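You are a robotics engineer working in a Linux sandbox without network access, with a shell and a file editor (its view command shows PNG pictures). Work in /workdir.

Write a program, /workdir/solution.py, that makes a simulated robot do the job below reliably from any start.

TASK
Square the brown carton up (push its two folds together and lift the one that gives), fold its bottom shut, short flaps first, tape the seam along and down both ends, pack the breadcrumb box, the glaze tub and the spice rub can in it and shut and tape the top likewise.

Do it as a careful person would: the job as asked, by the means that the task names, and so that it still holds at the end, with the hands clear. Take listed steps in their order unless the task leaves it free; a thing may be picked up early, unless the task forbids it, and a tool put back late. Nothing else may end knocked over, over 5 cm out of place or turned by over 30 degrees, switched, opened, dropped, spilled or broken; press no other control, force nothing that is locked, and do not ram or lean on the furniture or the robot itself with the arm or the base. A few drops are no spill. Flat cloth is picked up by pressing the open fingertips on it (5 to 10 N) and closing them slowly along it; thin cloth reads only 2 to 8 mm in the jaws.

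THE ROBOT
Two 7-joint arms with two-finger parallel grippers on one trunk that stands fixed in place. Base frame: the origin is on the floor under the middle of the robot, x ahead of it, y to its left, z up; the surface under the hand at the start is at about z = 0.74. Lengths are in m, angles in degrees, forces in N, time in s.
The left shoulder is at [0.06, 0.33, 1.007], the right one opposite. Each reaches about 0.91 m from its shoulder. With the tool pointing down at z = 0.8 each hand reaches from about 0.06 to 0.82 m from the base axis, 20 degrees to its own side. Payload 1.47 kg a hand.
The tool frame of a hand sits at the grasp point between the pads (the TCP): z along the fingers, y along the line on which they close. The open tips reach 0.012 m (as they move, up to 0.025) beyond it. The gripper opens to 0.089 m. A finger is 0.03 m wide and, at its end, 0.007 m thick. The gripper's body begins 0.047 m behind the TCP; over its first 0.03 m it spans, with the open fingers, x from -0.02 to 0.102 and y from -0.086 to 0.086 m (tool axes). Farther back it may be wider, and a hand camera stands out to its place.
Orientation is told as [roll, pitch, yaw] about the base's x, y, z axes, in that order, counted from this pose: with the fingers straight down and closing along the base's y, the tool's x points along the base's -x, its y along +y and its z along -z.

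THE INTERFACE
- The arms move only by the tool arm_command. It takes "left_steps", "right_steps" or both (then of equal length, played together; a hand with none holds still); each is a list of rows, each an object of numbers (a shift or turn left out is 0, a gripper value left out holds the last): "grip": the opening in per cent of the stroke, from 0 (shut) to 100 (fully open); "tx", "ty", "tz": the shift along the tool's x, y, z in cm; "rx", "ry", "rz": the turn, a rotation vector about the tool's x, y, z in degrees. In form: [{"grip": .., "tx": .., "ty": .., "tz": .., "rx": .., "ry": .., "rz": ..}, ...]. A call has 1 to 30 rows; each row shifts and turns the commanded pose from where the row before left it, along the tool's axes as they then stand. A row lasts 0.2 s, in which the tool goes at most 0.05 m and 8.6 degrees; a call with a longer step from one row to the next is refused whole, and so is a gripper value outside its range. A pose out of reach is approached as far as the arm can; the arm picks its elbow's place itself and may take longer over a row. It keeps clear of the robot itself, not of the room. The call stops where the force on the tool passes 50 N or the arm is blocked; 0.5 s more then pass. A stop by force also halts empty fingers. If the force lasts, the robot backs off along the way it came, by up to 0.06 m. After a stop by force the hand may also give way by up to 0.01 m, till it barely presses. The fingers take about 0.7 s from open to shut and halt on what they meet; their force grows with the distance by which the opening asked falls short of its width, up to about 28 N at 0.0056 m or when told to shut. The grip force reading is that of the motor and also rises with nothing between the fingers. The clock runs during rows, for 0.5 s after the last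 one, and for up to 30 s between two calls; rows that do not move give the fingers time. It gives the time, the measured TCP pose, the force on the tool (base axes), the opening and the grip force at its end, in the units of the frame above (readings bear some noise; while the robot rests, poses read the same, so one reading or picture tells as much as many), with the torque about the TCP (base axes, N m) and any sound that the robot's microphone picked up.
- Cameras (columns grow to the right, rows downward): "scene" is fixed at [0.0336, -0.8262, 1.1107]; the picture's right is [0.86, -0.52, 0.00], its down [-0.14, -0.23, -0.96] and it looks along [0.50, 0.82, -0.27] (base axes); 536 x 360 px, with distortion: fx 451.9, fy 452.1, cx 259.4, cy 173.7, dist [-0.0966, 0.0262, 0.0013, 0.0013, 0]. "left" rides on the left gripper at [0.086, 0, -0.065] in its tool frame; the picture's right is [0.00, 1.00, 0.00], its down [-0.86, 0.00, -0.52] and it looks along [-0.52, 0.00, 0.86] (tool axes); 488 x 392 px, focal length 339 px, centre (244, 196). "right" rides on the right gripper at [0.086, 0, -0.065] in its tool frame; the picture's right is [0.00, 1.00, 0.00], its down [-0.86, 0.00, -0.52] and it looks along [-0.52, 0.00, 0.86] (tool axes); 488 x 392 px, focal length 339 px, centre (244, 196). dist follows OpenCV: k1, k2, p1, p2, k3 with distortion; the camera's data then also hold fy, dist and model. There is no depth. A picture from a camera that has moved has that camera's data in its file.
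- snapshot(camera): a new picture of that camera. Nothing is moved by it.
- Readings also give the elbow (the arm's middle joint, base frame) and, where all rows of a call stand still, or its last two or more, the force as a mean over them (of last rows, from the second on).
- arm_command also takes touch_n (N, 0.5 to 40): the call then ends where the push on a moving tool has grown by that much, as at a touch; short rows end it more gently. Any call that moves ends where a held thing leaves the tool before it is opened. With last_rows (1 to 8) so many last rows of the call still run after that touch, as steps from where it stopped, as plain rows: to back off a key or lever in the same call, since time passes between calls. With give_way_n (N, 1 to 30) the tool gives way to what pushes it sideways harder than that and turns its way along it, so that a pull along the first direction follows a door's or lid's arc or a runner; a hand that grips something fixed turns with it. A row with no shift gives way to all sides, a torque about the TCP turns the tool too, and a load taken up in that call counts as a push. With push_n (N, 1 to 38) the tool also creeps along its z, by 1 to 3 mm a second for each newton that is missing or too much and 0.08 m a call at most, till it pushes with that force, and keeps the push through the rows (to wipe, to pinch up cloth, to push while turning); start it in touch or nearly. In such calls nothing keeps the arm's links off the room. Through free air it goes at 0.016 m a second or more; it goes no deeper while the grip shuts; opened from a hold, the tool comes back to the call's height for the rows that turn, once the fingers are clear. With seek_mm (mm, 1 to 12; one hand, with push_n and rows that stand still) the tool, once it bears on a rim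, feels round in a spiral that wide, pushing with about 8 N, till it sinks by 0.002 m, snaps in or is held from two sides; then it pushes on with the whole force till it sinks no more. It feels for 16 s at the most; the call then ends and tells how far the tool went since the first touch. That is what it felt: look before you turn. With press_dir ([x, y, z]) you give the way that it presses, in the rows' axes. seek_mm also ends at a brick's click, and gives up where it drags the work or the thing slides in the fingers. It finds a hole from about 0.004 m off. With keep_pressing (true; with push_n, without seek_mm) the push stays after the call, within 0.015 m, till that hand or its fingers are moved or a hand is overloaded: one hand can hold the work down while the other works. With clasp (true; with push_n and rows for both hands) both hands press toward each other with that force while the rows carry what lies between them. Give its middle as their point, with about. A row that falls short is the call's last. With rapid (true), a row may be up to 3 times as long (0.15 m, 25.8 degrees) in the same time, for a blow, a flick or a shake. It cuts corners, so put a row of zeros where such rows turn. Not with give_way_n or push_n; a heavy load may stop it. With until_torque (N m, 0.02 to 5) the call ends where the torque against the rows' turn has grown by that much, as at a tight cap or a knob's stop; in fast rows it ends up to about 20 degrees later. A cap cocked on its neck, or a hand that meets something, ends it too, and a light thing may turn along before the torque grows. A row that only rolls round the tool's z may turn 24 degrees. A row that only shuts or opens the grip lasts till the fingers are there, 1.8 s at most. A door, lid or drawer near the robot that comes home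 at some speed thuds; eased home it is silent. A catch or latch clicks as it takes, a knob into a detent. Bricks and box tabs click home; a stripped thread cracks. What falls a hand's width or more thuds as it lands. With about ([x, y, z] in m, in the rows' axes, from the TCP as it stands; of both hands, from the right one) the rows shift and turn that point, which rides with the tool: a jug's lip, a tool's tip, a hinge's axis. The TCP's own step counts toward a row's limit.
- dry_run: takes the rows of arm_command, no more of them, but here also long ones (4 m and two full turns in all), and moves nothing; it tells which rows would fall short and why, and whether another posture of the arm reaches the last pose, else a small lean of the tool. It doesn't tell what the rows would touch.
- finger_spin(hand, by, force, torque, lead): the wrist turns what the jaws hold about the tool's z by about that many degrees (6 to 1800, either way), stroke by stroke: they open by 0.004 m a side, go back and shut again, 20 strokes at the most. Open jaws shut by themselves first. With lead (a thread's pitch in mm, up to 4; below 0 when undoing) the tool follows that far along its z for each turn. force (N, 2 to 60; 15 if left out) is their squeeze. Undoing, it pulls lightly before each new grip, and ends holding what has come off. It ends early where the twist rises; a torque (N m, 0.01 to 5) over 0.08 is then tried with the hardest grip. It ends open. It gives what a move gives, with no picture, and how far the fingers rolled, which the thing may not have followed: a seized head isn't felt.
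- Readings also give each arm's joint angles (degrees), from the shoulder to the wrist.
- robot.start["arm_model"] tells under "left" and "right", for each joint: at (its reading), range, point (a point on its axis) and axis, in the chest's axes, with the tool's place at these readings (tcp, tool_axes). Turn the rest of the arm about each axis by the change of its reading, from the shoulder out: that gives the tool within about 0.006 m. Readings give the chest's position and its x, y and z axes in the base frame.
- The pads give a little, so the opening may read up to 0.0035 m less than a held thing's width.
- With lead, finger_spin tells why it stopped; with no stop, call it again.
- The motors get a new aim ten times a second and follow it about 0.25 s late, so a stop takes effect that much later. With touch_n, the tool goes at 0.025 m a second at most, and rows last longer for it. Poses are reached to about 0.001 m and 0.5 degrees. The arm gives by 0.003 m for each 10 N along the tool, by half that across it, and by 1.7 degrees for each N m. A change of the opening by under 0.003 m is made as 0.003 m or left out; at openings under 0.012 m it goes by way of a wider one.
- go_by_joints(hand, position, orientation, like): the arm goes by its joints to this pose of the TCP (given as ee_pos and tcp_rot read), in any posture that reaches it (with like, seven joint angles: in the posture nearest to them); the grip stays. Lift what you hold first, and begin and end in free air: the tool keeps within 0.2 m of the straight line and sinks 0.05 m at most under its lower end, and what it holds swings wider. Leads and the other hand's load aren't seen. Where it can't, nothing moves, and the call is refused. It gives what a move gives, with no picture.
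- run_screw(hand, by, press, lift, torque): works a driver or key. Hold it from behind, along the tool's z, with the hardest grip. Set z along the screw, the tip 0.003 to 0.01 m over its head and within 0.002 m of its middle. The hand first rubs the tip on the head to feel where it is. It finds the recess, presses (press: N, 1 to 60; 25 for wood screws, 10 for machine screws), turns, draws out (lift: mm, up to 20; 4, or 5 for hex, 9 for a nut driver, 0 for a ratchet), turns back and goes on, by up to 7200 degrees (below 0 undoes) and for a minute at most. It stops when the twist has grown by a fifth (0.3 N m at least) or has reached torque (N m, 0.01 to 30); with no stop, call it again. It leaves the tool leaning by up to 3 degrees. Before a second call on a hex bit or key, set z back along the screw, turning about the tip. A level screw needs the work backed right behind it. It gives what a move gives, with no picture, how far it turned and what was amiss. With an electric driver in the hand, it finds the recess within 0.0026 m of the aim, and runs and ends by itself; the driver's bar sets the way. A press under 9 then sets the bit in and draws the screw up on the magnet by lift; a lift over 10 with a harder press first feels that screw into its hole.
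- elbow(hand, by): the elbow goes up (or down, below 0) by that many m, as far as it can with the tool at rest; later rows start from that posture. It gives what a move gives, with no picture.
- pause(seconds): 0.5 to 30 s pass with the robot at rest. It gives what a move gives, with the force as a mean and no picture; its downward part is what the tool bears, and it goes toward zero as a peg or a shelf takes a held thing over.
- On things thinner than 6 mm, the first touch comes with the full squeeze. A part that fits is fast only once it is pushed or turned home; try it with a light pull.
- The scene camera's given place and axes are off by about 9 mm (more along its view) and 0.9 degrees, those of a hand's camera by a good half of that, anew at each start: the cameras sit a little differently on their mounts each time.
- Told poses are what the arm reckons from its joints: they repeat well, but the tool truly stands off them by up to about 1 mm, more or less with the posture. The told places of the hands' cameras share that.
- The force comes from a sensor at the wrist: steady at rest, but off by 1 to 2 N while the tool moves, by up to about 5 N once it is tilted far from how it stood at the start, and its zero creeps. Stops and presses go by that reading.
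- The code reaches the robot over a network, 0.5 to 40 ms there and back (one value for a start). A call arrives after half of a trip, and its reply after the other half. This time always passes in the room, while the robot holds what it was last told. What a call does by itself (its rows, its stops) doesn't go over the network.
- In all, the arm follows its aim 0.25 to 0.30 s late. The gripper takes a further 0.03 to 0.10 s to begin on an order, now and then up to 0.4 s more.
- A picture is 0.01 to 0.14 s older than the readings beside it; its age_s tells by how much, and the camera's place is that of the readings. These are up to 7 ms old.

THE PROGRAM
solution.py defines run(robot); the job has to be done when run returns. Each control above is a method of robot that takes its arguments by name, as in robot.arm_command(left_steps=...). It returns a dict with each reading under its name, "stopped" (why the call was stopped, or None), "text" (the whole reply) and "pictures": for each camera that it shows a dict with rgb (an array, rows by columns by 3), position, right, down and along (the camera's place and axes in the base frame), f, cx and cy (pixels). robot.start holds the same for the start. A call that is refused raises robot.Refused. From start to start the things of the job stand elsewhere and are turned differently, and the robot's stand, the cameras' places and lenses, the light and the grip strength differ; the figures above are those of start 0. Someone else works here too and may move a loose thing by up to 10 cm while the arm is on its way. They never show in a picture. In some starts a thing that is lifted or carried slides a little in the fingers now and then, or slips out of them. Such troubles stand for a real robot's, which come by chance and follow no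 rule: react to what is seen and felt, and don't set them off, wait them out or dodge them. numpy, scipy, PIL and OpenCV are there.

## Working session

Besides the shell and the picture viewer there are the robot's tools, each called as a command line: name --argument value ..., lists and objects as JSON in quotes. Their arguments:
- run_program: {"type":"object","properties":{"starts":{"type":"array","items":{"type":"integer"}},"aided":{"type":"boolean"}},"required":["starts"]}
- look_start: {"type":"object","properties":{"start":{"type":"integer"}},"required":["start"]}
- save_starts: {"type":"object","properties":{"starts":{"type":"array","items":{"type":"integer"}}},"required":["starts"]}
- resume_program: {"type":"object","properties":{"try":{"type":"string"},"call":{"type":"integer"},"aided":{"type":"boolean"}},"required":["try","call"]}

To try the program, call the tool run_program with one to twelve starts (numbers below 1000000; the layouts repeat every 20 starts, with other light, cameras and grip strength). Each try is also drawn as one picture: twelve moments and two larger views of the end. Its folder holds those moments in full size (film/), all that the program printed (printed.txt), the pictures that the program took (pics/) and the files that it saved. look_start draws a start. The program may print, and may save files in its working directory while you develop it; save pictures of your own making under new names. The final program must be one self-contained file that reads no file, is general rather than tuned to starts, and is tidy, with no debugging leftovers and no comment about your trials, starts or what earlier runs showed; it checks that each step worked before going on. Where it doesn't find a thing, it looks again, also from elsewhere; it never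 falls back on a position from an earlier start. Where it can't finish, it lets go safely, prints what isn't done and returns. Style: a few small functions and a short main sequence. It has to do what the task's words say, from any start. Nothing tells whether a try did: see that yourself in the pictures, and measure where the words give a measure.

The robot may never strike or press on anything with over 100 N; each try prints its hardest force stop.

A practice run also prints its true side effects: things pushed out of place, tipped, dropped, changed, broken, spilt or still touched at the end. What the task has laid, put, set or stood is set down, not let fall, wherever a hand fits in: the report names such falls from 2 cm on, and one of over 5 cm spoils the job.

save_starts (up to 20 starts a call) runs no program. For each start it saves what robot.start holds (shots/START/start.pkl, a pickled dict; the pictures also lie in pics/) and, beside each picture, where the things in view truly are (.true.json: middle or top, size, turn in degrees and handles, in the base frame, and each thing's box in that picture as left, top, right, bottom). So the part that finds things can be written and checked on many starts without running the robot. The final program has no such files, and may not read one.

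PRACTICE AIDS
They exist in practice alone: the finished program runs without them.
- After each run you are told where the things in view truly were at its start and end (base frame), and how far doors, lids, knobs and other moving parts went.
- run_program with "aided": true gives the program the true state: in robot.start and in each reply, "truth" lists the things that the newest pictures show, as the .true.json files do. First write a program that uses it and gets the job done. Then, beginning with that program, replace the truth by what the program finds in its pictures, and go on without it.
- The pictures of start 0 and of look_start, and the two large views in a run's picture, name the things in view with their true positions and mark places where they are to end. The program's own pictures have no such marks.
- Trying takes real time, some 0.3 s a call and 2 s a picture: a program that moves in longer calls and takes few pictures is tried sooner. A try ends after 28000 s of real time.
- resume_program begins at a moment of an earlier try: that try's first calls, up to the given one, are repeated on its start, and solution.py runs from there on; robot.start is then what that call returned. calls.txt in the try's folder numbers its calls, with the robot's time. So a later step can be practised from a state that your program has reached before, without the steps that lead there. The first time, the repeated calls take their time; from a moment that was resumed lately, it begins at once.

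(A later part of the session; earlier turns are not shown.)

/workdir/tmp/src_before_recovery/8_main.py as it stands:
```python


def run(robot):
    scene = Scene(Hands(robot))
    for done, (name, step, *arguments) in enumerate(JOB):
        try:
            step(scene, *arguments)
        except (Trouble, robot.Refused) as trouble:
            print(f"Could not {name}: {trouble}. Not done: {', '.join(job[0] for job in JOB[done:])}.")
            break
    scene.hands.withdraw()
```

```bash
cd /workdir && cat src/3_camera.py src/4_vision.py src/5_scene.py
```

```text
# ---------------------------------------------------------------- cameras

CAMERA_PLACE = vec(0.086, 0, -0.065)
CAMERA_AXES = np.column_stack([Y, unit(vec(-0.8566, 0, -0.516)), unit(vec(-0.516, 0, 0.8566))])


def eye_pose(eye, target, heading):
    """The tool pose whose camera looks from eye at target, the picture's top toward a heading."""
    along, up = unit(target - eye), toward(X, Y, heading)
    down = -unit(up - along * (up @ along))
    return tool_at(eye, np.column_stack([np.cross(down, along), down, along]) @ CAMERA_AXES.T, CAMERA_PLACE)


class View:
    """A hand camera's picture, with the camera's place corrected for its mount."""

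    def __init__(self, hand, picture, mount):
        self.hand, self.picture = hand, picture
        self.rgb = np.asarray(picture["rgb"])
        self.f, self.centre = picture["f"], vec(picture["cx"], picture["cy"])
        self.masks = {}
        self.remount(mount)

    def remount(self, mount):
        told = np.array([self.picture[key] for key in ("right", "down", "along")])
        self.position = self.picture["position"] + mount[:3] @ told
        self.axes = Rotation.from_rotvec(mount[3:]).as_matrix().T @ told

    def project(self, points):
        local = (points - self.position) @ self.axes.T
        return self.f * local[..., :2] / np.maximum(local[..., 2:], 0.02) + self.centre - 0.5

    def sample(self, layer, grid):
        """The values of a layer of this picture at a grid of points in the room."""
        pixels = self.project(np.array(grid)).astype(np.float32)
        return cv2.remap(layer, pixels, None, cv2.INTER_LINEAR, borderMode=cv2.BORDER_REPLICATE)

    def rays(self, pixels):
        flat = (np.asarray(pixels) + 0.5 - self.centre) / self.f
        return np.column_stack([flat, np.ones(len(flat))]) @ self.axes

    def on_level(self, pixels, z):
        rays = self.rays(pixels)
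        return self.position + rays * ((z - self.position[2]) / np.minimum(rays[:, 2], -0.05))[:, None]


def match_features(views):
    """Pixels that show the same spot, for every pair of views."""
    sift, matcher = cv2.SIFT_create(contrastThreshold=0.02), cv2.BFMatcher()
    found = []
    for view in views:
        grey = cv2.cvtColor(view.rgb, cv2.COLOR_RGB2GRAY)
        points, marks = sift.detectAndCompute(cv2.normalize(grey, None, 0, 255, cv2.NORM_MINMAX), None)
        if len(points) > 10:
            found.append((view, np.array([point.pt for point in points]) - 0.25, marks))
    pairs = []
    for (a, spots_a, marks_a), (b, spots_b, marks_b) in itertools.combinations(found, 2):
        good = [m for m, n in matcher.knnMatch(marks_a, marks_b, k=2) if m.distance < 0.75 * n.distance]
        if len(good) > 8 and np.linalg.norm(a.position - b.position) > 0.04:
            pairs.append((a, b, spots_a[[m.queryIdx for m in good]], spots_b[[m.trainIdx for m in good]]))
    return pairs


def triangulate(a, b, pixels_a, pixels_b):
    """Where the rays of two views meet, and by how many pixels they miss each other."""
    u, v, base = a.rays(pixels_a), b.rays(pixels_b), b.position - a.position
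    normal = np.cross(u, v)
    size = np.maximum(np.linalg.norm(normal, axis=1), 1e-6)
    s = np.sum(np.cross(base, v) * normal, axis=1) / size ** 2
    t = np.sum(np.cross(base, u) * normal, axis=1) / size ** 2
    miss = a.f * (normal @ base) / size / np.hypot(s, t)
    return (a.position + u * s[:, None] + b.position + v * t[:, None]) / 2, miss


def calibrate(views):
    """Finds how each camera sits on its mount; also gives the spots that the views agree on."""
    spread = np.tile([0.005, 0.005, 0.012, 0.01, 0.01, 0.01], 2)

    def misses(values, pairs):
        for view in views:
            view.remount((values * spread).reshape(2, 6)[HANDS.index(view.hand)])
        return np.concatenate([triangulate(*pair)[1] / 0.3 for pair in pairs] + [values])

    def sound(pair, limit):
        points, miss = triangulate(*pair)
        keep = (np.abs(miss) < limit) & (points[:, 2] > TABLE - 0.06) & (points[:, 2] < TABLE + 0.3)
        return (*pair[:2], pair[2][keep], pair[3][keep])

    values, pairs = np.zeros(12), match_features(views)
    for limit in (25, 4, 1.2):
        kept = [sound(pair, limit) for pair in pairs]
        values = least_squares(misses, values, args=(kept,), loss="soft_l1").x
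        misses(values, kept)
    for hand in HANDS:
        if sum(len(pair[2]) for pair in kept if hand in (pair[0].hand, pair[1].hand)) < 40:
            raise Trouble(f"the {hand} camera saw too little to be calibrated")
    return dict(zip(HANDS, (values * spread).reshape(2, 6))), np.vstack([triangulate(*pair)[0] for pair in kept])


# ---------------------------------------------------------------- shapes and finding them

HALF_LONG, HALF_WIDE = 0.109, 0.0788        # outer faces of the squared carton
LONG_HINGE, SHORT_HINGE = 0.051, 0.047      # the flaps' creases, from the middle of the walls
FLAP, CARD = 0.076, 0.0035
CARTON = "carton"
OPEN, SHUT = (0, 0), (90, 90)               # angles of the short and the long flaps of one end


class Shape(NamedTuple):
    """How a thing looks."""
    name: str
    colour: str
    period: int         # the turn after which it looks the same
    solids: list        # convex parts that show the colour
    foot: object = None  # of a body under them that may show it or bear a label


class Place(NamedTuple):
    x: float
    y: float
    heading: float

    @property
    def along(self):
        return toward(X, Y, self.heading)

    @property
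    def across(self):
        return toward(X, Y, self.heading + 90)

    def point(self, along=0.0, across=0.0, z=0.0):
        return vec(self.x, self.y, z) + along * self.along + across * self.across

    def facing(self, heading):
        """The same place, told from the end that points nearer to a heading."""
        return self._replace(heading=heading + (self.heading - heading + 90) % 180 - 90)

    def distance(self, other):
        """How far a point 0.1 m from the middle moves between two places, at most."""
        return np.hypot(self.x - other.x, self.y - other.y) + 0.1 * np.radians(abs(self.heading - other.heading))


def block(xs, ys, zs):
    return np.array(list(itertools.product(xs, ys, zs)), float)


def disc(x, y, z, radius):
    return np.array([vec(x, y, z) + radius * toward(X, Y, angle) for angle in range(0, 360, 15)])


def carton_shape(upper, lower, height, stance=np.eye(3)):
    """The squared carton: its flaps' angles at both ends, the height of its middle and how it is tipped."""
    solids = []
    walls = ((X, HALF_LONG, 0.075, SHORT_HINGE), (Y, HALF_WIDE, 0.107, LONG_HINGE))
    for (kind, (axis, half, width, hinge)), side in itertools.product(enumerate(walls), (1, -1)):
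        out = side * axis
        along, middle = np.cross(Z, out), out * (half - CARD / 2)
        card = (-CARD / 2, CARD / 2)
        solids.append(middle + block((-width, width), card, (-hinge, hinge)) @ [along, out, Z])
        for end, angle in ((Z, upper[kind]), (-Z, lower[kind])):
            axes = [along, toward(out, end, angle), toward(end, -out, angle)]
            solids.append(middle + end * hinge + block((0.003 - width, width - 0.003), card, (0, FLAP)) @ axes)
    period = 180 if upper == lower or stance[2, 2] > 0.5 else 360
    return Shape(CARTON, "brown", period, [solid @ stance.T + Z * height for solid in solids])


FLAT = Shape(CARTON, "brown", 180, [block((-0.181, 0.181), (-0.05, 0.05), (TABLE, TABLE + 0.008)),
                                      block((-0.178, 0.178), (-0.126, 0.126), (TABLE, TABLE + 0.009))])
GUN = Shape("tape gun", "red", 360, [disc(0.0363, 0.009, TABLE + 0.059, 0.035),
                                     block((-0.151, -0.027), (-0.028, -0.006), (TABLE + 0.015, TABLE + 0.043))])
BOX = Shape("breadcrumb box", "yellow", 180, [block((-0.0475, 0.0475), (-0.026, 0.026), (TABLE, TABLE + 0.04))])
TUB = Shape("glaze tub", "red", 15, [disc(0, 0, TABLE + 0.043, 0.027)], disc(0, 0, TABLE, 0.021))
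CAN = Shape("spice rub can", "green", 15, [disc(0, 0, TABLE + 0.036, 0.026)], disc(0, 0, TABLE, 0.026))
GOODS = (BOX, TUB, CAN)


def tints(view):
    """Red over green and green over blue as logarithms, zero for grey, and the brightness."""
    picture = cv2.GaussianBlur(view.rgb.astype(np.float32), (0, 0), 0.8) + 4
    red, green, blue = np.log(picture).transpose(2, 0, 1)
    a, b, light = red - green, green - blue, picture.mean(axis=2)
    grey = (light > 70) & (light < 245) & (np.abs(a - 0.02) < 0.12) & (np.abs(b - 0.06) < 0.14)
    if grey.mean() < 0.02:
        return a, b, light
    return a - np.median(a[grey]), b - np.median(b[grey]), light


def blobs(mask, least):
    outlines = cv2.findContours(mask.astype(np.uint8), cv2.RETR_EXTERNAL, cv2.CHAIN_APPROX_SIMPLE)[0]
    return [outline for outline in outlines if cv2.contourArea(outline) > least]


def colour_map(view, colour):
    """1 where a view shows the colour, -1 where it does not and 0 where the fingers or a glare hide it."""
    if colour not in view.masks:
        a, b, light = tints(view)
        if colour == "brown":
            mask = (a + b > 0.22) & (a > 0.04) & (a - b < 0.25) & (b - a < 0.33) & (light > 22)
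        else:
            tinted = {"red": (a > 0.3) & (a - b > 0.28), "green": (a < -0.11) & (b > -0.03),
                      "yellow": b - np.maximum(a, 0) > np.interp(light, (150, 220), (0.2, 0.07))}[colour] & (light > 35)
            mask = np.zeros(light.shape, np.uint8)
            for outline in blobs(cv2.morphologyEx(tinted.astype(np.uint8), cv2.MORPH_CLOSE, np.ones((5, 5))), 40):
                solid = cv2.contourArea(outline) > 0.5 * cv2.contourArea(cv2.convexHull(outline))
                cv2.fillPoly(mask, [cv2.convexHull(outline) if solid or colour != "red" else outline], 1)
        _, parts = cv2.connectedComponents(((light < 80) & (mask == 0)).astype(np.uint8))
        fingers = np.isin(parts, parts[-1][parts[-1] > 0])
        fingers[:len(parts) // 2] = False
        vivid = (colour == "brown") & ((a < -0.11) | (a + b > 0.5))     # goods and tape
        hidden = cv2.dilate(fingers.astype(np.uint8), np.ones((5, 5))) | (vivid | (light > 225)) & (mask == 0)
        view.masks[colour] = cv2.GaussianBlur(np.float32(np.where(hidden, 0, 2.0 * mask - 1)), (0, 0), 1.5)
    return view.masks[colour]


def silhouette(view, shape, place):
    """2 where the shape's colour must show in a view and 1 where it may."""
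    canvas = np.zeros(view.rgb.shape[:2], np.uint8)
    axes = np.array([place.along, place.across, Z])
    body = [] if shape.foot is None else [(np.vstack([shape.foot, *shape.solids]), 1)]
    for solid, value in body + [(solid, 2) for solid in shape.solids]:
        corners = view.project(solid @ axes + place.point())
        cv2.fillConvexPoly(canvas, cv2.convexHull(np.int32(corners * 16)), value, shift=4)
    return canvas


def overlap(views, shape, place):
    """Pixels of the right colour less those of a wrong one; a view that misses the thing counts little."""
    total = 0
    for view in views:
        colours, mask = colour_map(view, shape.colour), silhouette(view, shape, place)
        score = float(colours[mask == 2].sum() + np.maximum(colours[mask == 1], 0).sum() / 2)
        total += max(score, score / 8)
    return total


def likeness(views, shape, place):
    """Near 1 where the shape's silhouette is filled with its colour and the rim round it is not."""
    inside, rim = [], []
    for view in views:
        colours, mask = colour_map(view, shape.colour), silhouette(view, shape, place)
        near, far = (cv2.dilate(mask, np.ones((size, size))) > 0 for size in (5, 15))
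        inside.append(colours[mask == 2])
        rim.append(-colours[far > near])
    means = [part.sum() / (np.abs(part).sum() + 100) for part in map(np.concatenate, (inside, rim))]
    return sum(means) / 2


def refine(views, shape, guess):
    scale = vec(0.01, 0.01, 4 * (shape.period > 15))
    result = minimize(lambda d: 3 * d @ d - overlap(views, shape, Place(*(guess + d * scale))), np.zeros(3),
                      method="Nelder-Mead",
                      options=dict(initial_simplex=np.vstack([np.zeros(3), np.eye(3)]), xatol=0.03, fatol=np.inf))
    return Place(*(guess + result.x * scale))


def guesses(views, shape, heading):
    """Places that put the shape on a blob of its colour, turned the way that covers most."""
    anchors = [np.mean(solid, axis=0) for solid in (shape.solids if shape is GUN else [np.vstack(shape.solids)])]
    size = np.prod(np.sort(np.ptp(np.vstack(shape.solids), axis=0))[1:])
    level, spots = anchors[0][2], []
    for view in views:
        least = 0.08 * size * (view.f / (view.position[2] - level + 0.1)) ** 2
        for outline in blobs(colour_map(view, shape.colour) > 0.5, least):
            moments = cv2.moments(outline)
            spot = view.on_level([vec(moments["m10"], moments["m01"]) / moments["m00"]], level)[0]
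            if 0.15 < spot[0] < 0.85 and abs(spot[1]) < 0.65 and all(np.linalg.norm(spot - s) > 0.025 for s in spots):
                spots.append(spot)
    headings = heading + np.arange(-shape.period / 2, shape.period / 2, 15)
    return [max((Place(*(spot - turn(Z, h) @ anchor)[:2], h) for h in headings for anchor in anchors),
                key=lambda place: overlap(views, shape, place)) for spot in spots]


def best_fit(views, shapes, starts):
    """The shape and the place that explain the views best, as (likeness, shape, place)."""
    places = [(shape, refine(views, shape, refine(views, shape, start))) for shape in shapes for start in starts]
    return max([(likeness(views, *fit), *fit) for fit in places], key=lambda fit: fit[0], default=(0, None, None))


def seam_line(view, place, top):
    """The place nearby that lies best on the thin line between the shut flaps, and that line's contrast."""
    light, alongs = np.log(tints(view)[2]), np.arange(-0.09, 0.1, 0.006)

    def contrast(spot):
        middles = spot.point(z=top) + np.outer(alongs, spot.along)
        left, line, right = view.sample(light, [middles + spot.across * off for off in (-0.003, 0, 0.003)])
        return np.minimum(np.abs(line - left), np.abs(line - right)).clip(0, 0.25).mean()

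    spots = [Place(*place.point(0, shift)[:2], place.heading + twist)
             for shift in np.arange(-0.016, 0.016, 0.0005) for twist in np.arange(-7, 7, 0.4)]
    return max((contrast(spot), spot) for spot in spots)[::-1]

# ---------------------------------------------------------------- what is on the table

OUTLOOKS = {"left": [((0.45, 0.12, 1.25), (0.62, -0.05), -80), ((0.42, 0.16, 1.25), (0.46, 0.14), 0),
                     ((0.45, 0.22, 1.2), (0.58, -0.08), 60)],
            "right": [((0.45, -0.26, 1.25), (0.62, -0.15), 80), ((0.42, -0.3, 1.25), (0.46, -0.28), 0),
                      ((0.45, -0.36, 1.2), (0.58, -0.1), -60)]}
FOOTPRINTS = {GUN.name: [(0.04, 0.01, 0.064), (-0.05, -0.017, 0.02), (-0.12, -0.017, 0.02), (0.13, -0.04, 0.03)],
              BOX.name: [(along, 0, 0.03) for along in (-0.024, 0, 0.024)],
              TUB.name: [(0, 0, 0.027)], CAN.name: [(0, 0, 0.026)]}
TABLE_MIDDLE = Place(0.45, 0, 0)
LEAFLET_LEAN = 0.58


class Leaflet(NamedTuple):
    """The leaning sheet of instructions behind the work."""
    line: np.ndarray    # x = a * y + b along its foot
    left_end: float

    def foot(self, y):
        return np.polyval(self.line, y)

    def gap(self, point):
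        """How far a point lies before it or to its left."""
        x, y, z = point
        return max(self.foot(y) + LEAFLET_LEAN * (z - TABLE) - x, y - self.left_end)


def find_leaflet(spots):
    """Fits it to the spots that are seen above the things."""
    x, y, z = spots[spots[:, 2] > TABLE + 0.07].T
    if len(x) < 20:
        return Leaflet(vec(0, 1), 0)
    foot = x - LEAFLET_LEAN * (z - TABLE)
    line = vec(0, np.median(foot))
    for scale in (0.03, 0.005):
        line = least_squares(lambda line: np.polyval(line, y) - foot, line, loss="cauchy", f_scale=scale).x
    return Leaflet(line, y[np.abs(np.polyval(line, y) - foot) < 0.005].max() + 0.04)


def table_end(view):
    """The y of the first sharp fall in brightness toward the left, where the table meets the wall."""
    ys = np.arange(0.44, 0.68, 0.002)
    light = view.sample(tints(view)[2], [[(x, y, TABLE) for x in np.arange(0.36, 0.6, 0.005)] for y in ys])
    fall = np.median(np.log(light[:-5] / light[5:]), axis=1)
    return ys[np.argmax(fall > 0.6 * max(fall.max(), 0.08)) + 4]


class Scene:
    """Where the things were last seen, and the room that they leave."""

    def __init__(self, hands):
        self.hands = hands
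        self.mounts = dict.fromkeys(HANDS, np.zeros(6))
        self.shapes = {shape.name: shape for shape in (FLAT, GUN, *GOODS)}
        self.places = {}
        self.leaflet = None
        self.gun_home = None        # where the tape gun was taken from, until it is back there
        self.taped = set()          # the ends of the carton that have a whole strip

    def view(self, hand):
        return View(hand, self.hands.robot.snapshot(camera=hand)["pictures"][hand], self.mounts[hand])

    def views_from(self, outlooks):
        views = []
        for hand in self.hands.free:
            self.hands.withdraw()
            for eye, target, heading in outlooks.get(hand, ()):
                pose = eye_pose(vec(*eye), vec(*target, TABLE), heading)
                if self.hands.arms[hand].postures([pose, aside(hand, pose)], self.hands.joints(hand)):
                    self.hands.swing(hand, [pose, aside(hand, pose)])
                    views.append(self.view(hand))
        return views

    def survey(self):
        pictures, left = self.hands.robot.start["pictures"], self.hands.arms["left"]
        for hand, y in (("right", -0.28), ("left", 0.18)):
            self.hands.swing(hand, [Pose(vec(0.47, y, 1.13), frame(-Z, -Y))])
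        views = [self.view("left")] + [View(hand, pictures[hand], self.mounts[hand]) for hand in HANDS]
        views += self.views_from(OUTLOOKS)
        self.mounts, spots = calibrate(views)
        left.wall = max(left.wall, table_end(views[0]))
        self.leaflet = find_leaflet(spots)
        for shape in (FLAT, GUN, *GOODS):
            if not self.identify(views, [shape]):
                self.find(shape)

    def identify(self, views, shapes):
        """Notes where the views show a thing and which of some shapes it has; tells whether they show it."""
        name = shapes[0].name
        known = self.places.get(name)
        fit, shape, place = best_fit(views, shapes, [known] if known else [])
        for candidate in shapes if fit < 0.9 else ():
            starts = guesses(views, candidate, known.heading if known else -90)
            if name == TUB.name:        # the gun's hub is round and red too
                starts = [start for start in starts
                          if np.linalg.norm(start.point() - self.places[GUN.name].point(0.04)) > 0.06]
            other = best_fit(views, [candidate], starts)
            if other[0] > fit + 0.01:
                fit, shape, place = other
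        if fit > 0.75:
            self.shapes[name], self.places[name] = shape, place
        return fit > 0.75

    def find(self, *shapes):
        """Looks at where a thing was, then all over the table; gives the shape that it has."""
        x, y, _ = self.places.get(shapes[0].name, TABLE_MIDDLE)
        eyes = {"left": np.clip(y + 0.2, 0, 0.2), "right": np.clip(y - 0.2, -0.4, -0.2)}
        near = {hand: [((max(x - 0.04, 0.3), eyes[hand], 1.26), (x + 0.02, y), 60 * SIDE[hand])] for hand in HANDS}
        for outlooks in (near, OUTLOOKS):
            if self.identify(self.views_from(outlooks), shapes):
                return self.shapes[shapes[0].name]
        raise Trouble(f"the {shapes[0].name} was not found")

    def still_there(self, name, hands, correct=False):
        """Tells whether some hands see a thing at its place, which a good view may correct a little."""
        known = self.places[name]
        fit, _, place = best_fit([self.view(hand) for hand in hands], [self.shapes[name]], [known])
        if correct and fit > 0.88 and place.distance(known) < 0.012:
            self.places[name] = Place(*np.mean([place, known], axis=0))
        mark = self.shapes[name].solids[0].mean(axis=0)
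        return fit > 0.5 and np.linalg.norm(place.point(*mark) - known.point(*mark)) < 0.012

    def approach(self, name, plan, height, grip):
        """Lowers hands by feel to the start of the paths planned for a thing's place, looking before and after."""
        earlier = None
        for _ in range(4):
            known = self.places[name]
            confirmed = earlier is not None and earlier.distance(known) < 0.006
            paths = {hand: [path[0].at_height(height)] + path for hand, path in plan(known).items()}
            self.hands.ready(paths, grip)
            if self.still_there(name, paths, correct=True) or confirmed:
                starts = part(plan(self.places[name]), 0, 1)
                self.hands.move(starts, step=0.02, touch_n=5)
                short = max(np.linalg.norm(self.hands.aim[hand].p - start.p) for hand, (start,) in starts.items())
                if short < 0.004 and (self.still_there(name, paths) or confirmed):
                    return self.places[name]
            earlier = known
            self.find(self.shapes[name])
        raise Trouble(f"the hands did not get to the {name}")

    @contextmanager
    def making(self, wanted):
        """Looks after the work inside, however it ends, whether the carton has taken the shape wanted."""
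        before = self.shapes[CARTON]
        try:
            yield
        except Trouble as trouble:
            print(f"Broke off: {trouble}.")
            self.hands.let_go()
        if self.find(wanted, before) is not wanted:
            raise Trouble("the carton has not taken its new shape")

    def room(self, point):
        """The distance from a point on the table to the tape gun or the nearest good."""
        return min(np.linalg.norm(point - self.places[name].point(along, across)) - radius
                   for name, discs in FOOTPRINTS.items() if name in self.places for along, across, radius in discs)

    def roomiest(self, places, wanted):
        """The first of some places at which points (along, across) have the room wanted, else the best."""
        def spare(point, room):
            return min(self.room(point), self.leaflet.foot(point[1]) - point[0], room) - room

        return max(places, key=lambda place: min(spare(place.point(u, v), room) for u, v, room in wanted))

    def spots(self, gap, farthest, heading, best_y=-0.112):
        """Places at a distance before the leaflet, which keeps them off the table's edge."""
        ys = sorted(np.arange(best_y + 0.05, -0.225, -0.01), key=lambda y: abs(y - best_y + 0.002))
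        spots = [(min(farthest, self.leaflet.foot(y) - gap), y) for y in ys]
        return [Place(x, y, heading(x, y)) for x, y in spots]

    def squaring_spot(self):
        wanted = [(u, v, 0.01) for u in (-0.22, -0.18, -0.14, 0.11) for v in (-0.03, 0.03)]
        wanted += [(u, v, 0.02) for u in (-0.11, 0.11) for v in (-0.12, -0.06, 0.06, 0.12)]
        return self.roomiest(self.spots(0.22, 0.52, lambda x, y: -90), wanted)

    def folding_spot(self):
        """Where the carton has a short flap toward each hand and leaves room to pick up the goods."""
        wanted = [(u, v, room) for u, room in ((-0.11, 0.085), (0.11, 0.02)) for v in (-0.08, 0, 0.08)]
        return self.roomiest(self.spots(0.24, 0.47, lambda x, y: -90), wanted)

    def taping_spot(self, leftmost):
        """Where the tape gun fits behind the carton and its handle passes the right shoulder."""
        best_y = np.interp(self.leaflet.foot(-0.06), (0.58, 0.66), (leftmost, -0.112))
        places = self.spots(0.21, 0.495, lambda x, y: -167 - 90 * (x - 0.44) + 100 * (y + 0.11), best_y)
        return self.roomiest(places, [(0, 0, 0.165)])
```

```bash
cd /workdir && cat src/6_paths.py src/8_main.py
```

```text
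# ---------------------------------------------------------------- paths of the hands

LONG_WALL, SHORT_WALL = 0.21, 0.15                  # from crease to crease
ON_FLAPS = TABLE + LONG_HINGE + FLAP - 0.001        # height of the walls' middle, standing on open flaps
ON_BOTTOM = TABLE + LONG_HINGE + CARD / 2           # the same on the shut bottom
GUN_GRIP = vec(-0.036, -0.017, TABLE + 0.029)       # where the handle is held, in the gun's frame
ROLLER = vec(0.177, 0.034, 0)                       # the roller's axis in the frame of the holding tool
ROLLER_RADIUS = 0.012
HUB = vec(0.072, -0.026, -0.03)                     # the middle of the tape roll's face, in the same frame
PADS = vec(0, 0, 0.01)                              # the gun sags about this point


def pinch_poses(place, angle, slope, gap):
    """Shut fingertips on the two folds, with the walls at an angle and the lower long wall sloping."""
    u, steep = place.along, angle - slope
    down = toward(u, -Z, slope)
    diagonal = LONG_WALL * down + SHORT_WALL * toward(u, Z, steep)
    left = place.point(z=TABLE + 0.005 + LONG_WALL * np.sin(np.radians(slope))) - u * (diagonal @ u) / 2
    out = unit(diagonal) * (gap + 0.001 + 0.001 * ramp(angle, 0, 90))
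    tilts = max(min(2 * slope, 30), steep - 48), -np.clip(min(angle - 5, 88 - steep), 0, 15)
    overlaps = 0.0035 + 0.006 * ramp(angle, 35, 75), 0.0035 + 0.004 * ramp(angle, 0, 3)
    return {hand: tool_at(fold, frame(toward(-Z, u, tilt), place.across), vec(0, 0.007 * SIDE[hand], TIP - overlap))
            for hand, fold, tilt, overlap in zip(HANDS, (left - out, left + diagonal + out), tilts, overlaps)}


def squaring_paths(start, end, gap):
    """Opens the flat carton between its folds, bends it past square and lays it on a long wall."""
    def level(angle):
        opposite, beside = SHORT_WALL * toward(Y, X, angle)[:2]
        return (np.degrees(np.arctan2(opposite, LONG_WALL + beside)) - 5) * ramp(angle, 25, 60)

    states = [(angle, level(angle)) for angle in [1, 3, 5, 7, *range(10, 137, 3), 137]]
    turning = np.array([states[-1], (128, 28), (116, 11), (106, 6), (95, 6)])
    states += [tuple(a + (b - a) * k) for a, b in zip(turning, turning[1:]) for k in np.linspace(0.2, 1, 5)]
    poses, peak = [], 0
    for angle, slope in states:
        peak = max(peak, angle)
        share = vec(ramp(peak, 30, 90), ramp(peak, 50, 130), ramp(peak, 50, 120))
        place = Place(*(start + np.subtract(end, start) * share))
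        poses.append(pinch_poses(place, angle, slope, gap - 0.003 * ramp(peak, 30, 10)))
    return by_hand(poses)


def by_hand(poses):
    return {hand: [pose[hand] for pose in poses] for hand in poses[0]}


def tipping(start, end, heights, lift):
    """Poses of the carton's middle while its near end is tipped up and it goes from place to place."""
    motions = []
    for k in np.linspace(0, 1, 16):
        place = Place(*(start + np.subtract(end, start) * vec(k, k, ramp(k, 0.2, 1))))
        z = TABLE + lift + toward(X, Y, 90 * k)[:2] @ (np.array(heights) - TABLE)
        motions.append(Pose(place.point(z=z), turn(Z, place.heading) @ turn(X, -90 * k)))
    return [motions[0].at_height(heights[0])] + motions + [motions[-1].at_height(heights[1])]


def carried(motions, grasp):
    """The poses of a hand that rides with a body, grasp being its pose at the first motion."""
    first = motions[0]
    offset, R = first.R.T @ (grasp.p - first.p), first.R.T @ grasp.R
    return [Pose(motion.p + motion.R @ offset, motion.R @ R) for motion in motions]


def clasp_grasp(place, hand, half_width, z, pitch):
    """Two fingertips against one of the carton's side walls."""
    inward = place.along * SIDE[hand]
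    R = frame(toward(toward(-Z, place.across, pitch), inward, 46), -inward)
    return tool_at(place.point(z=z) - inward * half_width, R, vec(-FINGER, 0, 0.019))


def fold_pose(hinge, inward, angle, radius, lean, face=1):
    """A shut fingertip on a flap's outer (face 1) or inner face (-1), the hand leaning outward."""
    R = frame(toward(-Z, inward, lean), -inward)
    normal = face * toward(-inward, Z, angle)
    tip = hinge + radius * toward(Z, inward, angle) + normal * (0.002 + FINGER * abs(R[:, 0] @ normal))
    return tool_at(tip, R, vec(0, 0, TIP))


def sweep(start, end, step=6):
    return np.linspace(start, end, int(abs(end - start) / step) + 2)


def flap_paths(inward, middle, half, start, stop, lean, face=1):
    """Each hand on one of two facing flaps; inward is the way that the left hand's flap folds."""
    paths = {}
    for hand in HANDS:
        way = inward * SIDE[hand]
        paths[hand] = [fold_pose(middle - way * (half - CARD / 2), way, angle, 0.052, lean, face)
                       for angle in sweep(start, stop)]
    return paths


def long_flap_paths(place, height, start, stop, lean, face=1):
    return flap_paths(place.across, place.point(z=height + LONG_HINGE), HALF_WIDE, start, stop, lean, face)


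def backing_paths(place, height):
    """Each hand's finger comes to rest inside a long wall, by its crease."""
    paths = {}
    for hand in HANDS:
        inward = place.across * SIDE[hand]
        pose = fold_pose(place.point(z=height + LONG_HINGE) - inward * (HALF_WIDE - CARD / 2), inward, 0, -0.003, 0, -1)
        paths[hand] = [pose.moved(inward * 0.01 + Z * 0.017), pose.moved(inward * 0.01), pose]
    return paths


def edge_flap_path(place, height, hand, angles):
    """Folds a long flap by bearing down on its top edge, which keeps the carton from sliding, then on its face."""
    inward, roll = place.across * SIDE[hand], 30 * (hand == "left")
    hinge = place.point(z=height + LONG_HINGE) - inward * (HALF_WIDE - CARD / 2)
    poses = []
    for angle in angles:
        on_face = fold_pose(hinge, inward, angle, 0.052, 38)
        on_edge = tool_at(hinge + FLAP * toward(Z, inward, angle) - Z * 0.002, on_face.R, vec(0, 0, TIP))
        poses.append(Pose(on_edge.blend(on_face, ramp(angle, 20, 66)).p, on_face.R @ turn(Z, roll)))
    return poses


def seam_pose(place, top):
    """Two fingertips on the shut long flaps, one on each side of the seam near its end."""
    return tool_at(place.point(0.075, z=top), frame(toward(-Z, -place.along, 26), place.along), vec(0, 0, 0.02))


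def seam_path(place, top):
    """From the seam up and out of the tape gun's way."""
    pose = seam_pose(place, top)
    return [pose, pose.moved(Z * 0.05), pose.moved(Z * 0.08 - place.across * 0.18)]


def steadying_pose(place, top):
    """Two fingertips on the left long flap, out of the way of the tape gun."""
    R = frame(toward(-Z, place.across, 40), -place.across)
    return tool_at(place.point(-0.02, -0.063, top), R, vec(FINGER, 0, 0.019))


def gun_lift(place):
    """From the grasp, tips the gun up over the foot of its roller: held level it would sag in the fingers."""
    poses, foot = [], ROLLER + vec(0.007, 0.01, GUN_GRIP[2] - TABLE)
    for angle in range(0, 51, 10):
        R = turn(toward(place.along, place.across, 35), angle) @ frame(-Z, place.along)
        drawn_in = X * max(0, place.x - 0.455) * angle / 50
        poses.append(Pose(place.point(*GUN_GRIP[:2], TABLE - (R @ foot)[2]) - drawn_in, R))
    return poses + [poses[-1].at_height(1)]


def gun_pose(place, along, z, elevation, sag):
    """Holds the gun over the seam with its roller at a spot and the handle raised from the way it goes."""
    R = frame(np.cross(place.along, Z), -toward(place.along, Z, elevation))
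    return tool_at(place.point(along, z=z) + R @ (PADS - ROLLER), R @ turn(Y, sag), PADS)


def gun_sag(before, after, tool):
    """How far the gun's nose has sunk in the fingers between two views of the red hub; tool is the first one's."""
    face = HUB - PADS + np.array([np.outer(np.arange(0.022, 0.047, 0.0005), toward(Y, -X, angle))
                                  for angle in range(-10, 125, 5)])

    def redness(view):
        a, b, _ = tints(view)
        return cv2.GaussianBlur(np.clip(a - b, -0.1, 0.3), (0, 0), 2)

    def look(layer, angle):
        return before.sample(layer, tool.p + (face @ turn(Y, angle) + PADS) @ tool.R.T)

    wanted, layer = look(redness(before), 0), redness(after)
    return min(np.arange(-15, 30, 0.5), key=lambda angle: np.abs(look(layer, angle) - wanted).mean())


def taping_legs(place, top, sag=0):
    """The gun's way as named legs: the roller comes from the right, runs up the far wall, along and down."""
    wall = HALF_LONG + ROLLER_RADIUS
    legs = {"come": [(-wall - 0.014, 0.06, 95), (-wall - 0.014, -0.052, 95)],
            "up": [(-wall, -0.052, 95), (-wall, 0, 95), (-wall, 0.014, 95), (-0.116, 0.022, 95)],
            "half": [(-0.106, 0.012, 95), (-0.03, 0.011, 90)],
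            "on": [(-0.03, 0.012, 90), (0.03, 0.01, 75), (0.1, 0.007, 48), (0.113, 0.007, 46), (0.128, 0.008, 45),
                   (0.134, -0.012, 45)],
            "down": [(wall, -0.012, 45), (wall, -0.054, 45), (wall, -0.054, 53)],
            "leave": [(wall + 0.03, -0.054, 56), (wall + 0.04, 0.07, 58)]}
    poses = {name: [gun_pose(place, along, top + z, elevation, sag) for along, z, elevation in leg]
             for name, leg in legs.items()}
    beside = gun_pose(place, -0.08, max(top + 0.06, 0.93), 80, sag).moved(place.across * 0.2)
    poses["come"].insert(0, beside)
    poses["leave"].append(beside)
    return poses


def packing_path(good, place, heading, goal):
    """From a good's top over the flaps into the carton; the hand is tilted so that it fits in there.

    The headings are those of the hand's camera."""
    poses, start = [], place._replace(heading=heading)
    tips = good.solids[0][:, 2].max() - (0.008 if good is CAN else 0.012)
    for k in np.linspace(0, 1, 8):
        spot = Place(*(start + np.subtract(goal, start) * k))
        R = frame(toward(-Z, spot.along, 14 if good is BOX else -12), spot.along)
        poses.append(tool_at(spot.point(z=tips), R, vec(0, 0, 0.02)))
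    high = [pose.moved(Z * 0.2) for pose in poses]
    return [poses[0], *high, poses[-1].moved(-Z * 0.005), high[-1]]


def attempt(scene, name, step, *arguments):
    """Does a step, and again after letting go if it goes wrong; tells whether it worked."""
    for count in range(ATTEMPTS):
        try:
            if count:
                scene.hands.let_go()
            step(scene, *arguments)
            return True
        except (Trouble, scene.hands.robot.Refused) as trouble:
            print(f"Trying to {name}: {trouble}.")
    return False


def run(robot):
    scene = Scene(Hands(robot))
    for done, entry in enumerate(JOB):
        if not attempt(scene, *entry):
            print("Not done:", "; ".join(name for name, *_ in JOB[done:]))
            break
    attempt(scene, "take the hands away", lambda scene: scene.hands.let_go())
```

```bash
cd /workdir && cat src/7_steps.py
```

```text
# ---------------------------------------------------------------- steps

LYING = carton_shape(OPEN, OPEN, TABLE + HALF_WIDE, turn(X, 90))
ON_END = carton_shape(OPEN, SHUT, TABLE + HALF_LONG, np.column_stack([Z, -X, -Y]))


class End(NamedTuple):
    """One end of the carton while it is uppermost."""
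    name: str
    lower: tuple        # the flaps at the other end
    height: float       # of the walls' middle
    peak: float         # how far its short flaps can be bent
    leftmost: float     # y of the place where it is taped, on a narrow table

    def shape(self, short=0, long=0):
        return carton_shape((short, long), self.lower, self.height)

    @property
    def top(self):
        return self.height + LONG_HINGE + CARD / 2

    @property
    def clear(self):
        """A height at which the fingers pass over its upright flaps."""
        return self.top + 0.125


BOTTOM = End("bottom", OPEN, ON_FLAPS, 137, -0.07)
TOP = End("top", SHUT, ON_BOTTOM, 128, -0.02)
SET, ROOF, SPREAD = 75, 50, -22     # where flaps spring back to: folded short, folded long and spread long ones


def make_room(scene):
    """Slides the flat carton on the table if something stands too near one of its folds."""
    def plan(place):
        moves = sorted(itertools.product(np.arange(-0.08, 0.05, 0.02), (-0.02, 0, 0.02), range(-16, 17, 8)),
                       key=lambda move: np.linalg.norm(np.multiply(move, (1, 1, 0.003))))
        wanted = [(u, v, -0.005) for u in np.linspace(-0.18, 0.18, 7) for v in np.linspace(-0.126, 0.126, 7)]
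        goal = scene.roomiest([Place(*np.add(place, move)) for move in moves],
                              wanted + [(u, v, 0.034) for u in (-0.181, 0.181) for v in (-0.015, 0.015)])
        return {hand: [Pose(spot.point(-0.1 * SIDE[hand], z=TABLE + TIP + 0.02), frame(-Z, spot.across))
                       for spot in (place, goal)] for hand in HANDS}

    hands, (start, goal) = scene.hands, plan(scene.places[CARTON])["left"]
    if np.linalg.norm(goal.p - start.p) < 0.001:
        return
    paths = plan(scene.approach(CARTON, plan, TABLE + 0.12, grip=0))
    for hand in HANDS:
        hands.press(hand, -Z, 5, 0.022)
    hands.move({hand: [path[1].at_height(hands.aim[hand].p[2])] for hand, path in paths.items()}, step=0.008)
    scene.find(FLAT)


def pinch(hands, poses_at, gaps, way, newtons):
    """Narrows the gap between the hands and the carton until they press on it from both sides."""
    free = hands.force("right") - hands.force("left")
    for gap in gaps:
        hands.move(poses_at(gap), step=0.005)
        force = (hands.force("right") - hands.force("left") - free) @ way / 2
        if force > newtons:
            break
    if force < 2:
        raise Trouble("the carton was not felt between the hands")
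    return gap


def square(scene):
    """Pinches the flat carton between its folds, opens it and bends it till it stays square."""
    hands, end = scene.hands, scene.squaring_spot()

    def beside(place, gap=0.007):
        return by_hand([pinch_poses(place, 0, 0, gap)])

    def plan(place):
        return {hand: beside(place)[hand] + path + [path[-1].at_height(TABLE + 0.21)]
                for hand, path in squaring_paths(place, end, 0.007).items()}

    make_room(scene)
    start = scene.approach(CARTON, plan, TABLE + 0.12, grip=0)
    pinch(hands, lambda gap: beside(start, gap), np.arange(0.002, -0.0045, -0.001), start.along, 6)
    paths = squaring_paths(start, end, 0)
    with scene.making(LYING):
        hands.move(part(paths, 0, -20), step=0.02)
        hands.wait(10)
        hands.move(part(paths, -20), step=0.02)
        hands.move({"left": [hands.aim["left"].moved(-end.along * 0.02)],
                    "right": [hands.aim["right"].moved(end.along * 0.03 + Z * 0.015)]}, step=0.006)
        scene.places[CARTON] = end


def tumble(scene, wanted, facing, goal, half_width, heights, pitches):
    """Clasps the carton between both hands, which face it turned by an angle, and tips its near end up."""
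    hands = scene.hands

    def paths(place, gap):
        start = place._replace(heading=place.heading + facing)
        motions, z = tipping(start, goal, heights, 0.02), max(heights[0], TABLE + 0.1)
        return {hand: carried(motions, clasp_grasp(start, hand, half_width + gap, z, pitch))
                for hand, pitch in zip(HANDS, pitches)}

    def plan(place):
        wide, tight = paths(place, 0.027), paths(place, 0)
        return {hand: [path[0], *tight[hand], path[-1], path[-1].at_height(heights[1] + 0.13)]
                for hand, path in wide.items()}

    place = scene.approach(CARTON, plan, heights[0] + 0.13, grip=55)
    hands.move(part(paths(place, 0.009), 0, 1), step=0.006)
    gap = pinch(hands, lambda gap: part(paths(place, gap), 0, 1), (0.006, *np.arange(0.003, -0.007, -0.0015)),
                toward(X, Y, place.heading + facing), 2)
    with scene.making(wanted):
        hands.move(part(paths(place, gap), 1), step=0.03, clasp=True, push_n=5)
        hands.move(part(paths(place, 0.027), -1), step=0.008)
        scene.places[CARTON] = goal


def stand_up(scene):
    tumble(scene, BOTTOM.shape(), 0, scene.folding_spot(), HALF_LONG, (TABLE + HALF_WIDE, ON_FLAPS), (40, 40))


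def lay_over(scene):
    spot = scene.taping_spot(BOTTOM.leftmost)
    farthest = min(scene.leaflet.foot(0.17), scene.leaflet.foot(-0.4)) - 0.125      # the wrists swing out behind it
    goal = Place(min(spot.x + 0.04, farthest), np.clip(spot.y - 0.025, -0.15, -0.11), -90)
    tumble(scene, ON_END, 90, goal, HALF_WIDE, (ON_FLAPS, TABLE + HALF_LONG), (24, 42))


def carry(scene, plan, height, wanted, goal):
    """Takes the carton by a flap at the first pose of a planned path and sets it down at the last."""
    hands = scene.hands
    path = plan(scene.approach(CARTON, lambda place: {"right": [backed(plan(place)[0], 0.06)] + plan(place)}, height, 40))
    hands.move({"right": path[:1]}, step=0.015)
    hands.take("right", 0.0005, 0.008)
    with scene.making(wanted):
        hands.move({"right": path[:-1]}, step=0.025)
        hands.move({"right": path[-1:]}, step=0.006)
        hands.release("right", 0.033)
        hands.move({"right": [backed(hands.aim["right"], 0.05)]}, step=0.025)
        scene.places[CARTON] = goal


def open_upward(scene):
    """Stands the carton on its bottom by one long flap."""
    goal = scene.folding_spot()

    def plan(place):
        motions = tipping(place, goal._replace(heading=goal.heading - 90), (TABLE + HALF_LONG, ON_BOTTOM), 0.02)
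        spot = place.point(CARD / 2 - HALF_WIDE, -0.112, TABLE + HALF_LONG + 0.025)
        return carried(motions, Pose(spot, frame(toward(-Z, place.across, 43), Z)))

    carry(scene, plan, TABLE + 0.26, TOP.shape(), goal)


def swivel(scene, end, goal):
    """Turns and shifts the standing carton to a place by its far long flap, unless it is there."""
    def plan(place):
        spots = [Place(*(place + np.subtract(goal, place) * k)) for k in np.linspace(0, 1, 12)]
        poses = [Pose(spot.point(0, HALF_WIDE - CARD / 2, end.top + 0.06), frame(-Z, -spot.along)) for spot in spots]
        return poses[:1] + [pose.moved(Z * 0.008) for pose in poses] + poses[-1:]

    for _ in range(ATTEMPTS):
        scene.places[CARTON] = scene.places[CARTON].facing(-130)
        if scene.places[CARTON].distance(goal) < 0.035:
            return
        carry(scene, plan, end.clear, scene.shapes[CARTON], goal)
    raise Trouble("the carton does not come to its place")


def bend(hands, paths, seconds):
    """Bends flaps along paths, holds them while their creases set and lets them spring back."""
    hands.move(part(paths, 0, 1))
    free = {hand: hands.force(hand) for hand in HANDS}
    hands.move(paths, step=0.02)
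    felt = min(np.linalg.norm(hands.force(hand) - free[hand]) for hand in HANDS)
    hands.wait(seconds)
    hands.move({hand: path[::-1][:len(path) * 2 // 3 + 1] for hand, path in paths.items()}, step=0.02)
    if felt < 1.5:
        raise Trouble("a flap was not felt")


def spread_long_flaps(scene):
    """Bends the top's long flaps outward to let a hand in, while a finger backs the opposite wall."""
    def paths(place, hand):
        return {**backing_paths(place, TOP.height), hand: long_flap_paths(place, TOP.height, 20, -50, 25, -1)[hand]}

    def plan(place):
        return {hand: paths(place, "left")[hand] + paths(place, "right")[hand] for hand in HANDS}

    swivel(scene, TOP, scene.folding_spot())
    place = scene.approach(CARTON, plan, TOP.clear, grip=0)
    for hand in HANDS:
        bend(scene.hands, paths(place, hand), 2)
    scene.find(TOP.shape(0, SPREAD))


def raise_long_flaps(scene):
    def plan(place):
        return long_flap_paths(place, TOP.height, SPREAD - 20, 7, 20)

    bend(scene.hands, plan(scene.approach(CARTON, plan, TOP.clear, grip=0)), 2)
    scene.shapes[CARTON] = TOP.shape()


def fold_short_flaps(scene, end):
    """Folds both at once, so that the carton stays put."""
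    def plan(place):
        return flap_paths(place.along, place.point(z=end.height + SHORT_HINGE), HALF_LONG, -20, end.peak, 22)

    swivel(scene, end, scene.folding_spot())
    paths = plan(scene.approach(CARTON, plan, end.clear, grip=0))
    with scene.making(end.shape(SET)):
        bend(scene.hands, paths, 3)


def turn_seam(scene, end):
    swivel(scene, end, scene.taping_spot(end.leftmost))


def fold_long_flaps(scene, end):
    """Folds the left long flap while the right hand keeps the short ones down, then the right one."""
    hands = scene.hands

    def plan(place):
        hold = Pose(place.point(0, 0.03, end.height + SHORT_HINGE), frame(-Z, place.across))
        left, right = (edge_flap_path(place, end.height, hand, range(0, 89, 4)) for hand in HANDS)
        return {"left": [left[0].moved(Z * 0.02)] + left,
                "right": [hold.moved(Z * 0.04), hold, hold.at_height(end.clear), right[0].at_height(end.clear)] + right}

    left, right = plan(scene.approach(CARTON, plan, end.clear, grip={"left": 0, "right": 100})).values()
    with scene.making(end.shape(SET, ROOF)):
        free = hands.force("left")
        hands.move({"left": left[1:2], "right": right[1:2]}, step=0.008)
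        hands.move({"left": left[1:18]}, step=0.015)
        hands.move({"right": right[2:3]})
        hands.move({"right": [right[3], right[4].moved(Z * 0.01)]}, grip=0)
        hands.move({"left": left[18:]}, step=0.015)
        hands.press("left", -Z, 10, 0.02, free)
        hands.move({"right": right[4:]}, step=0.015)
        hands.wait(3)


# ---------------------------------------------------------------- packing

GRIPPER_BODY = np.vstack([block((-0.022, 0.022), (-0.078, 0.078), [-0.055]), block([0.11], (-0.04, 0.04), [-0.07]),
                          block([-0.04], (-0.03, 0.03), [-0.14])])


def hand_fits(scene, grasp):
    """Tells whether the open hand keeps clear of the other things at a grasp."""
    carton = scene.places[CARTON]
    fingers = grasp.p + block((-FINGER, FINGER), (-0.045, 0.045), [0]) @ grasp.R.T
    body = grasp.p + GRIPPER_BODY @ grasp.R.T
    along, across = np.abs((body - carton.point()) @ np.column_stack([carton.along, carton.across])).T
    return (np.all((along > HALF_LONG + 0.008) | (across > HALF_WIDE + 0.04))
            and all(scene.leaflet.gap(point) > 0.015 for point in body)
            and all(scene.room(vec(*point[:2], 0)) > 0.003 for point in fingers))


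def packing_choice(scene, good, along, cameras):
    """The hand and the headings of its camera, at the good and in the carton, that strain the arm least."""
    carton, seen = scene.places[CARTON], scene.places[good.name]
    least, best = np.inf, None
    for hand, ahead in (("left", -45), ("right", 45)):
        headings = ahead + np.array([0, -45, 45, -90, 90, -135, 135])
        if good is BOX:
            headings = {round(seen.facing(heading).heading) for heading in headings}
        for heading, camera in itertools.product(headings, cameras):
            goal = Place(*carton.point(along)[:2], ahead + (carton.heading + camera - ahead + 180) % 360 - 180)
            path = packing_path(good, seen, heading, goal)
            if least > 1.5 and hand_fits(scene, path[0]):
                effort = scene.hands.effort(hand, path) + 3 * (hand == "right")
                if effort < least:
                    least, best = effort, (hand, heading, goal)
    return best


def pull_carton_from(scene, good):
    """Draws the carton by its right short flap away from a good that has come to lie too near it."""
    carton = scene.places[CARTON]
    way = np.sign((carton.point() - scene.places[good.name].point()) @ carton.along)
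    goal = Place(*carton.point(0.06 * way)[:2], -90)

    def plan(place):
        return [Pose(spot.point(HALF_LONG - CARD / 2, 0, TOP.top + 0.055), frame(-Z, spot.across))
                for spot in (place, goal, goal)]

    carry(scene, plan, TOP.clear, scene.shapes[CARTON], goal)


def put_in(scene, good, hand, heading, goal):
    """Takes a good and lowers it into the carton by feel, or takes it back if it does not go in."""
    def plan(place):
        return {hand: packing_path(good, place, place.facing(heading).heading if good is BOX else heading, goal)}

    hands = scene.hands
    _, *high, low, _ = plan(scene.approach(good.name, plan, TABLE + 0.13, grip=85))[hand]
    hands.take(hand, 0.044, 0.058)
    hands.move({hand: high}, step=0.035)
    hands.move({hand: [low]}, step=0.008, touch_n=3.5)
    if hands.aim[hand].p[2] > low.p[2] + 0.052:
        hands.move({hand: high[::-1]}, step=0.035)
        raise Trouble("the way into the carton is barred")
    hands.release(hand, 0.005)
    hands.shift(hand, Z * 0.02, step=0.007)
    hands.move({hand: high[-1:]}, step=0.03, grip=45)


def seen_inside(scene, good):
    """Tells whether a look from above shows a good's colour in the carton."""
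    carton = scene.places[CARTON]
    floor = [[carton.point(u, v, TABLE + 0.04) for u in np.arange(-0.1, 0.1, 0.004)]
             for v in np.arange(-0.07, 0.07, 0.004)]
    views = scene.views_from({"left": [((carton.x, carton.y + 0.05, 1.22), carton[:2], -80)]})
    return any(np.sum(view.sample(colour_map(view, good.colour), floor) > 0.5) > 25 for view in views)


def pack(scene, good, along, cameras):
    """Sets a good into the carton at a spot along it, with the hand's camera at one of some angles to that way."""
    choice = packing_choice(scene, good, along, cameras)
    if choice is None:
        pull_carton_from(scene, good)
        raise Trouble(f"there was no room to take the {good.name}")
    with scene.making(scene.shapes[CARTON]):
        put_in(scene, good, *choice)
    if not seen_inside(scene, good):
        scene.find(good)
        raise Trouble(f"the {good.name} is not in the carton")
    del scene.places[good.name]


# ---------------------------------------------------------------- taping

RIPS = {"up": 2, "half": 2, "on": 5, "down": 2}     # at least so often the tape is heard on each stretch


def hold_seam(scene, end):
    """Presses the long flaps shut with the left hand and tells where that leaves the seam."""
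    def plan(place):
        return {"left": [seam_pose(place, end.top + 0.07)] + seam_path(place, end.top)}

    hands = scene.hands
    place = scene.approach(CARTON, plan, end.top + 0.1, grip=80)
    free = hands.force("left")
    hands.move({"left": [seam_pose(place, end.top + 0.008)]}, step=0.01)
    hands.press("left", -Z, 16, 0.02, free)
    hands.holding_down.add("left")
    seam, contrast = seam_line(scene.view("left"), place, end.top)
    if contrast > 0.1:      # else tape hides it, and then the flaps were flat and did not shift the carton
        scene.places[CARTON] = seam
    return scene.places[CARTON]


def steady_carton(hands, place, end):
    """Moves the left hand from the seam to the edge of the top, where the tape gun passes it."""
    steady = steadying_pose(place, end.top)
    hands.move({"left": seam_path(place, end.top)[1:]}, step=0.03)
    hands.swing("left", [steady.moved(vec(0, 0.15, 0.08)), steady])
    hands.move({"left": [steady.moved(Z * 0.04), steady.moved(Z * 0.005)]}, step=0.025, grip=60)
    hands.press("left", -Z, 14, 0.025)


def take_gun(scene, way):
    """Takes hold of the tape gun in a posture that suits its way and the way back."""
    def plan(gun):
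        return {"right": gun_lift(gun) + way + gun_lift(scene.gun_home or gun)[::-1]}

    gun = scene.approach(GUN.name, plan, TABLE + 0.15, grip=50)
    scene.hands.take("right", 0.017, 0.027)
    scene.gun_home = scene.gun_home or gun


def lay_gun_down(scene, way):
    hands, home = scene.hands, gun_lift(scene.gun_home)[::-1]
    hands.move({"right": [*way, home[0], home[1].moved(Z * 0.03)]}, step=0.035)
    hands.move({"right": [*home[1:], home[-1].moved(-Z * 0.01)]}, touch_n=12)
    hands.release("right", 0.023)
    scene.places[GUN.name], scene.gun_home = scene.gun_home, None


def put_gun_back(scene):
    """Finds the tape gun if it was lost on its way, and takes it back to its place."""
    if scene.gun_home:
        scene.find(GUN)
        take_gun(scene, [])
        lay_gun_down(scene, gun_lift(scene.places[GUN.name]))


def bring_gun(scene, place, end):
    """Brings the gun behind the carton; gives its way from there, corrected for how it sits in the fingers."""
    hands, legs = scene.hands, taping_legs(place, end.top)
    take_gun(scene, sum(legs.values(), []))
    view, tool = scene.view("right"), hands.pose("right")
    hands.move({"right": gun_lift(scene.places[GUN.name]) + legs["come"][:-1]}, step=0.035)
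    sag = gun_sag(view, scene.view("right"), tool)
    if abs(sag) > 10:
        lay_gun_down(scene, legs["come"][:1])
        raise Trouble("the tape gun slid in the fingers")
    return taping_legs(place, end.top, sag)


def run_gun(scene, place, end, legs):
    """Rolls the gun up the far wall, along the seam and down the near wall, listening for the tape."""
    hands = scene.hands
    hands.move({"right": legs["come"][1:]}, step=0.02)
    free = hands.force("right")
    try:
        for name, push, way_out in (("up", place.along, legs["come"][1::-1]), ("half", -Z, legs["come"][1::-1]),
                                    ("on", -Z, legs["leave"][1:]), ("down", -place.along, legs["leave"])):
            if name == "on":
                steady_carton(hands, place, end)
            hands.heard.clear()
            hands.press("right", push, 6.5, 0.04, free, give=0.001 if push[2] == 0 else 0.0004)
            depth = (hands.aim["right"].p - legs[name][0].p) @ push
            hands.move({"right": [pose.moved(push * depth) for pose in legs[name][1:]]}, step=0.005)
            if hands.heard["rip"] < RIPS[name]:
                raise Trouble("the tape did not come off the roll")
        scene.taped.add(end.name)
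    finally:
        if "right" in hands.carrying:
            hands.move({"right": way_out[:1]}, step=0.012)
            lay_gun_down(scene, way_out[1:])


def tape(scene, end):
    """Holds the long flaps shut with the left hand while the right one tapes them."""
    hands = scene.hands
    if end.name not in scene.taped:
        put_gun_back(scene)
        place = hold_seam(scene, end)
        run_gun(scene, place, end, bring_gun(scene, place, end))
        hands.shift("left", Z * 0.05 - place.across * 0.03)
        hands.holding_down.clear()
    scene.find(end.shape(*SHUT))


# ---------------------------------------------------------------- the job

JOB = [("look over the table", Scene.survey),
       ("square the carton", square),
       ("stand it bottom up", stand_up),
       ("fold the bottom's short flaps", fold_short_flaps, BOTTOM),
       ("turn the bottom's seam to the tape gun", turn_seam, BOTTOM),
       ("fold the bottom's long flaps", fold_long_flaps, BOTTOM),
       ("tape the bottom", tape, BOTTOM),
       ("put the tape gun back", put_gun_back),
       ("lay the carton over", lay_over),
       ("stand it top up", open_upward),
       ("spread the top's long flaps", spread_long_flaps),
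       ("pack the breadcrumb box", pack, BOX, 0, (90, -90)),
       ("pack the glaze tub", pack, TUB, 0.066, (180,)),
       ("pack the spice rub can", pack, CAN, -0.066, (0,)),
       ("raise the top's long flaps", raise_long_flaps),
       ("fold the top's short flaps", fold_short_flaps, TOP),
       ("turn the top's seam to the tape gun", turn_seam, TOP),
       ("fold the top's long flaps", fold_long_flaps, TOP),
       ("tape the top", tape, TOP),
       ("put the tape gun back", put_gun_back)]
```

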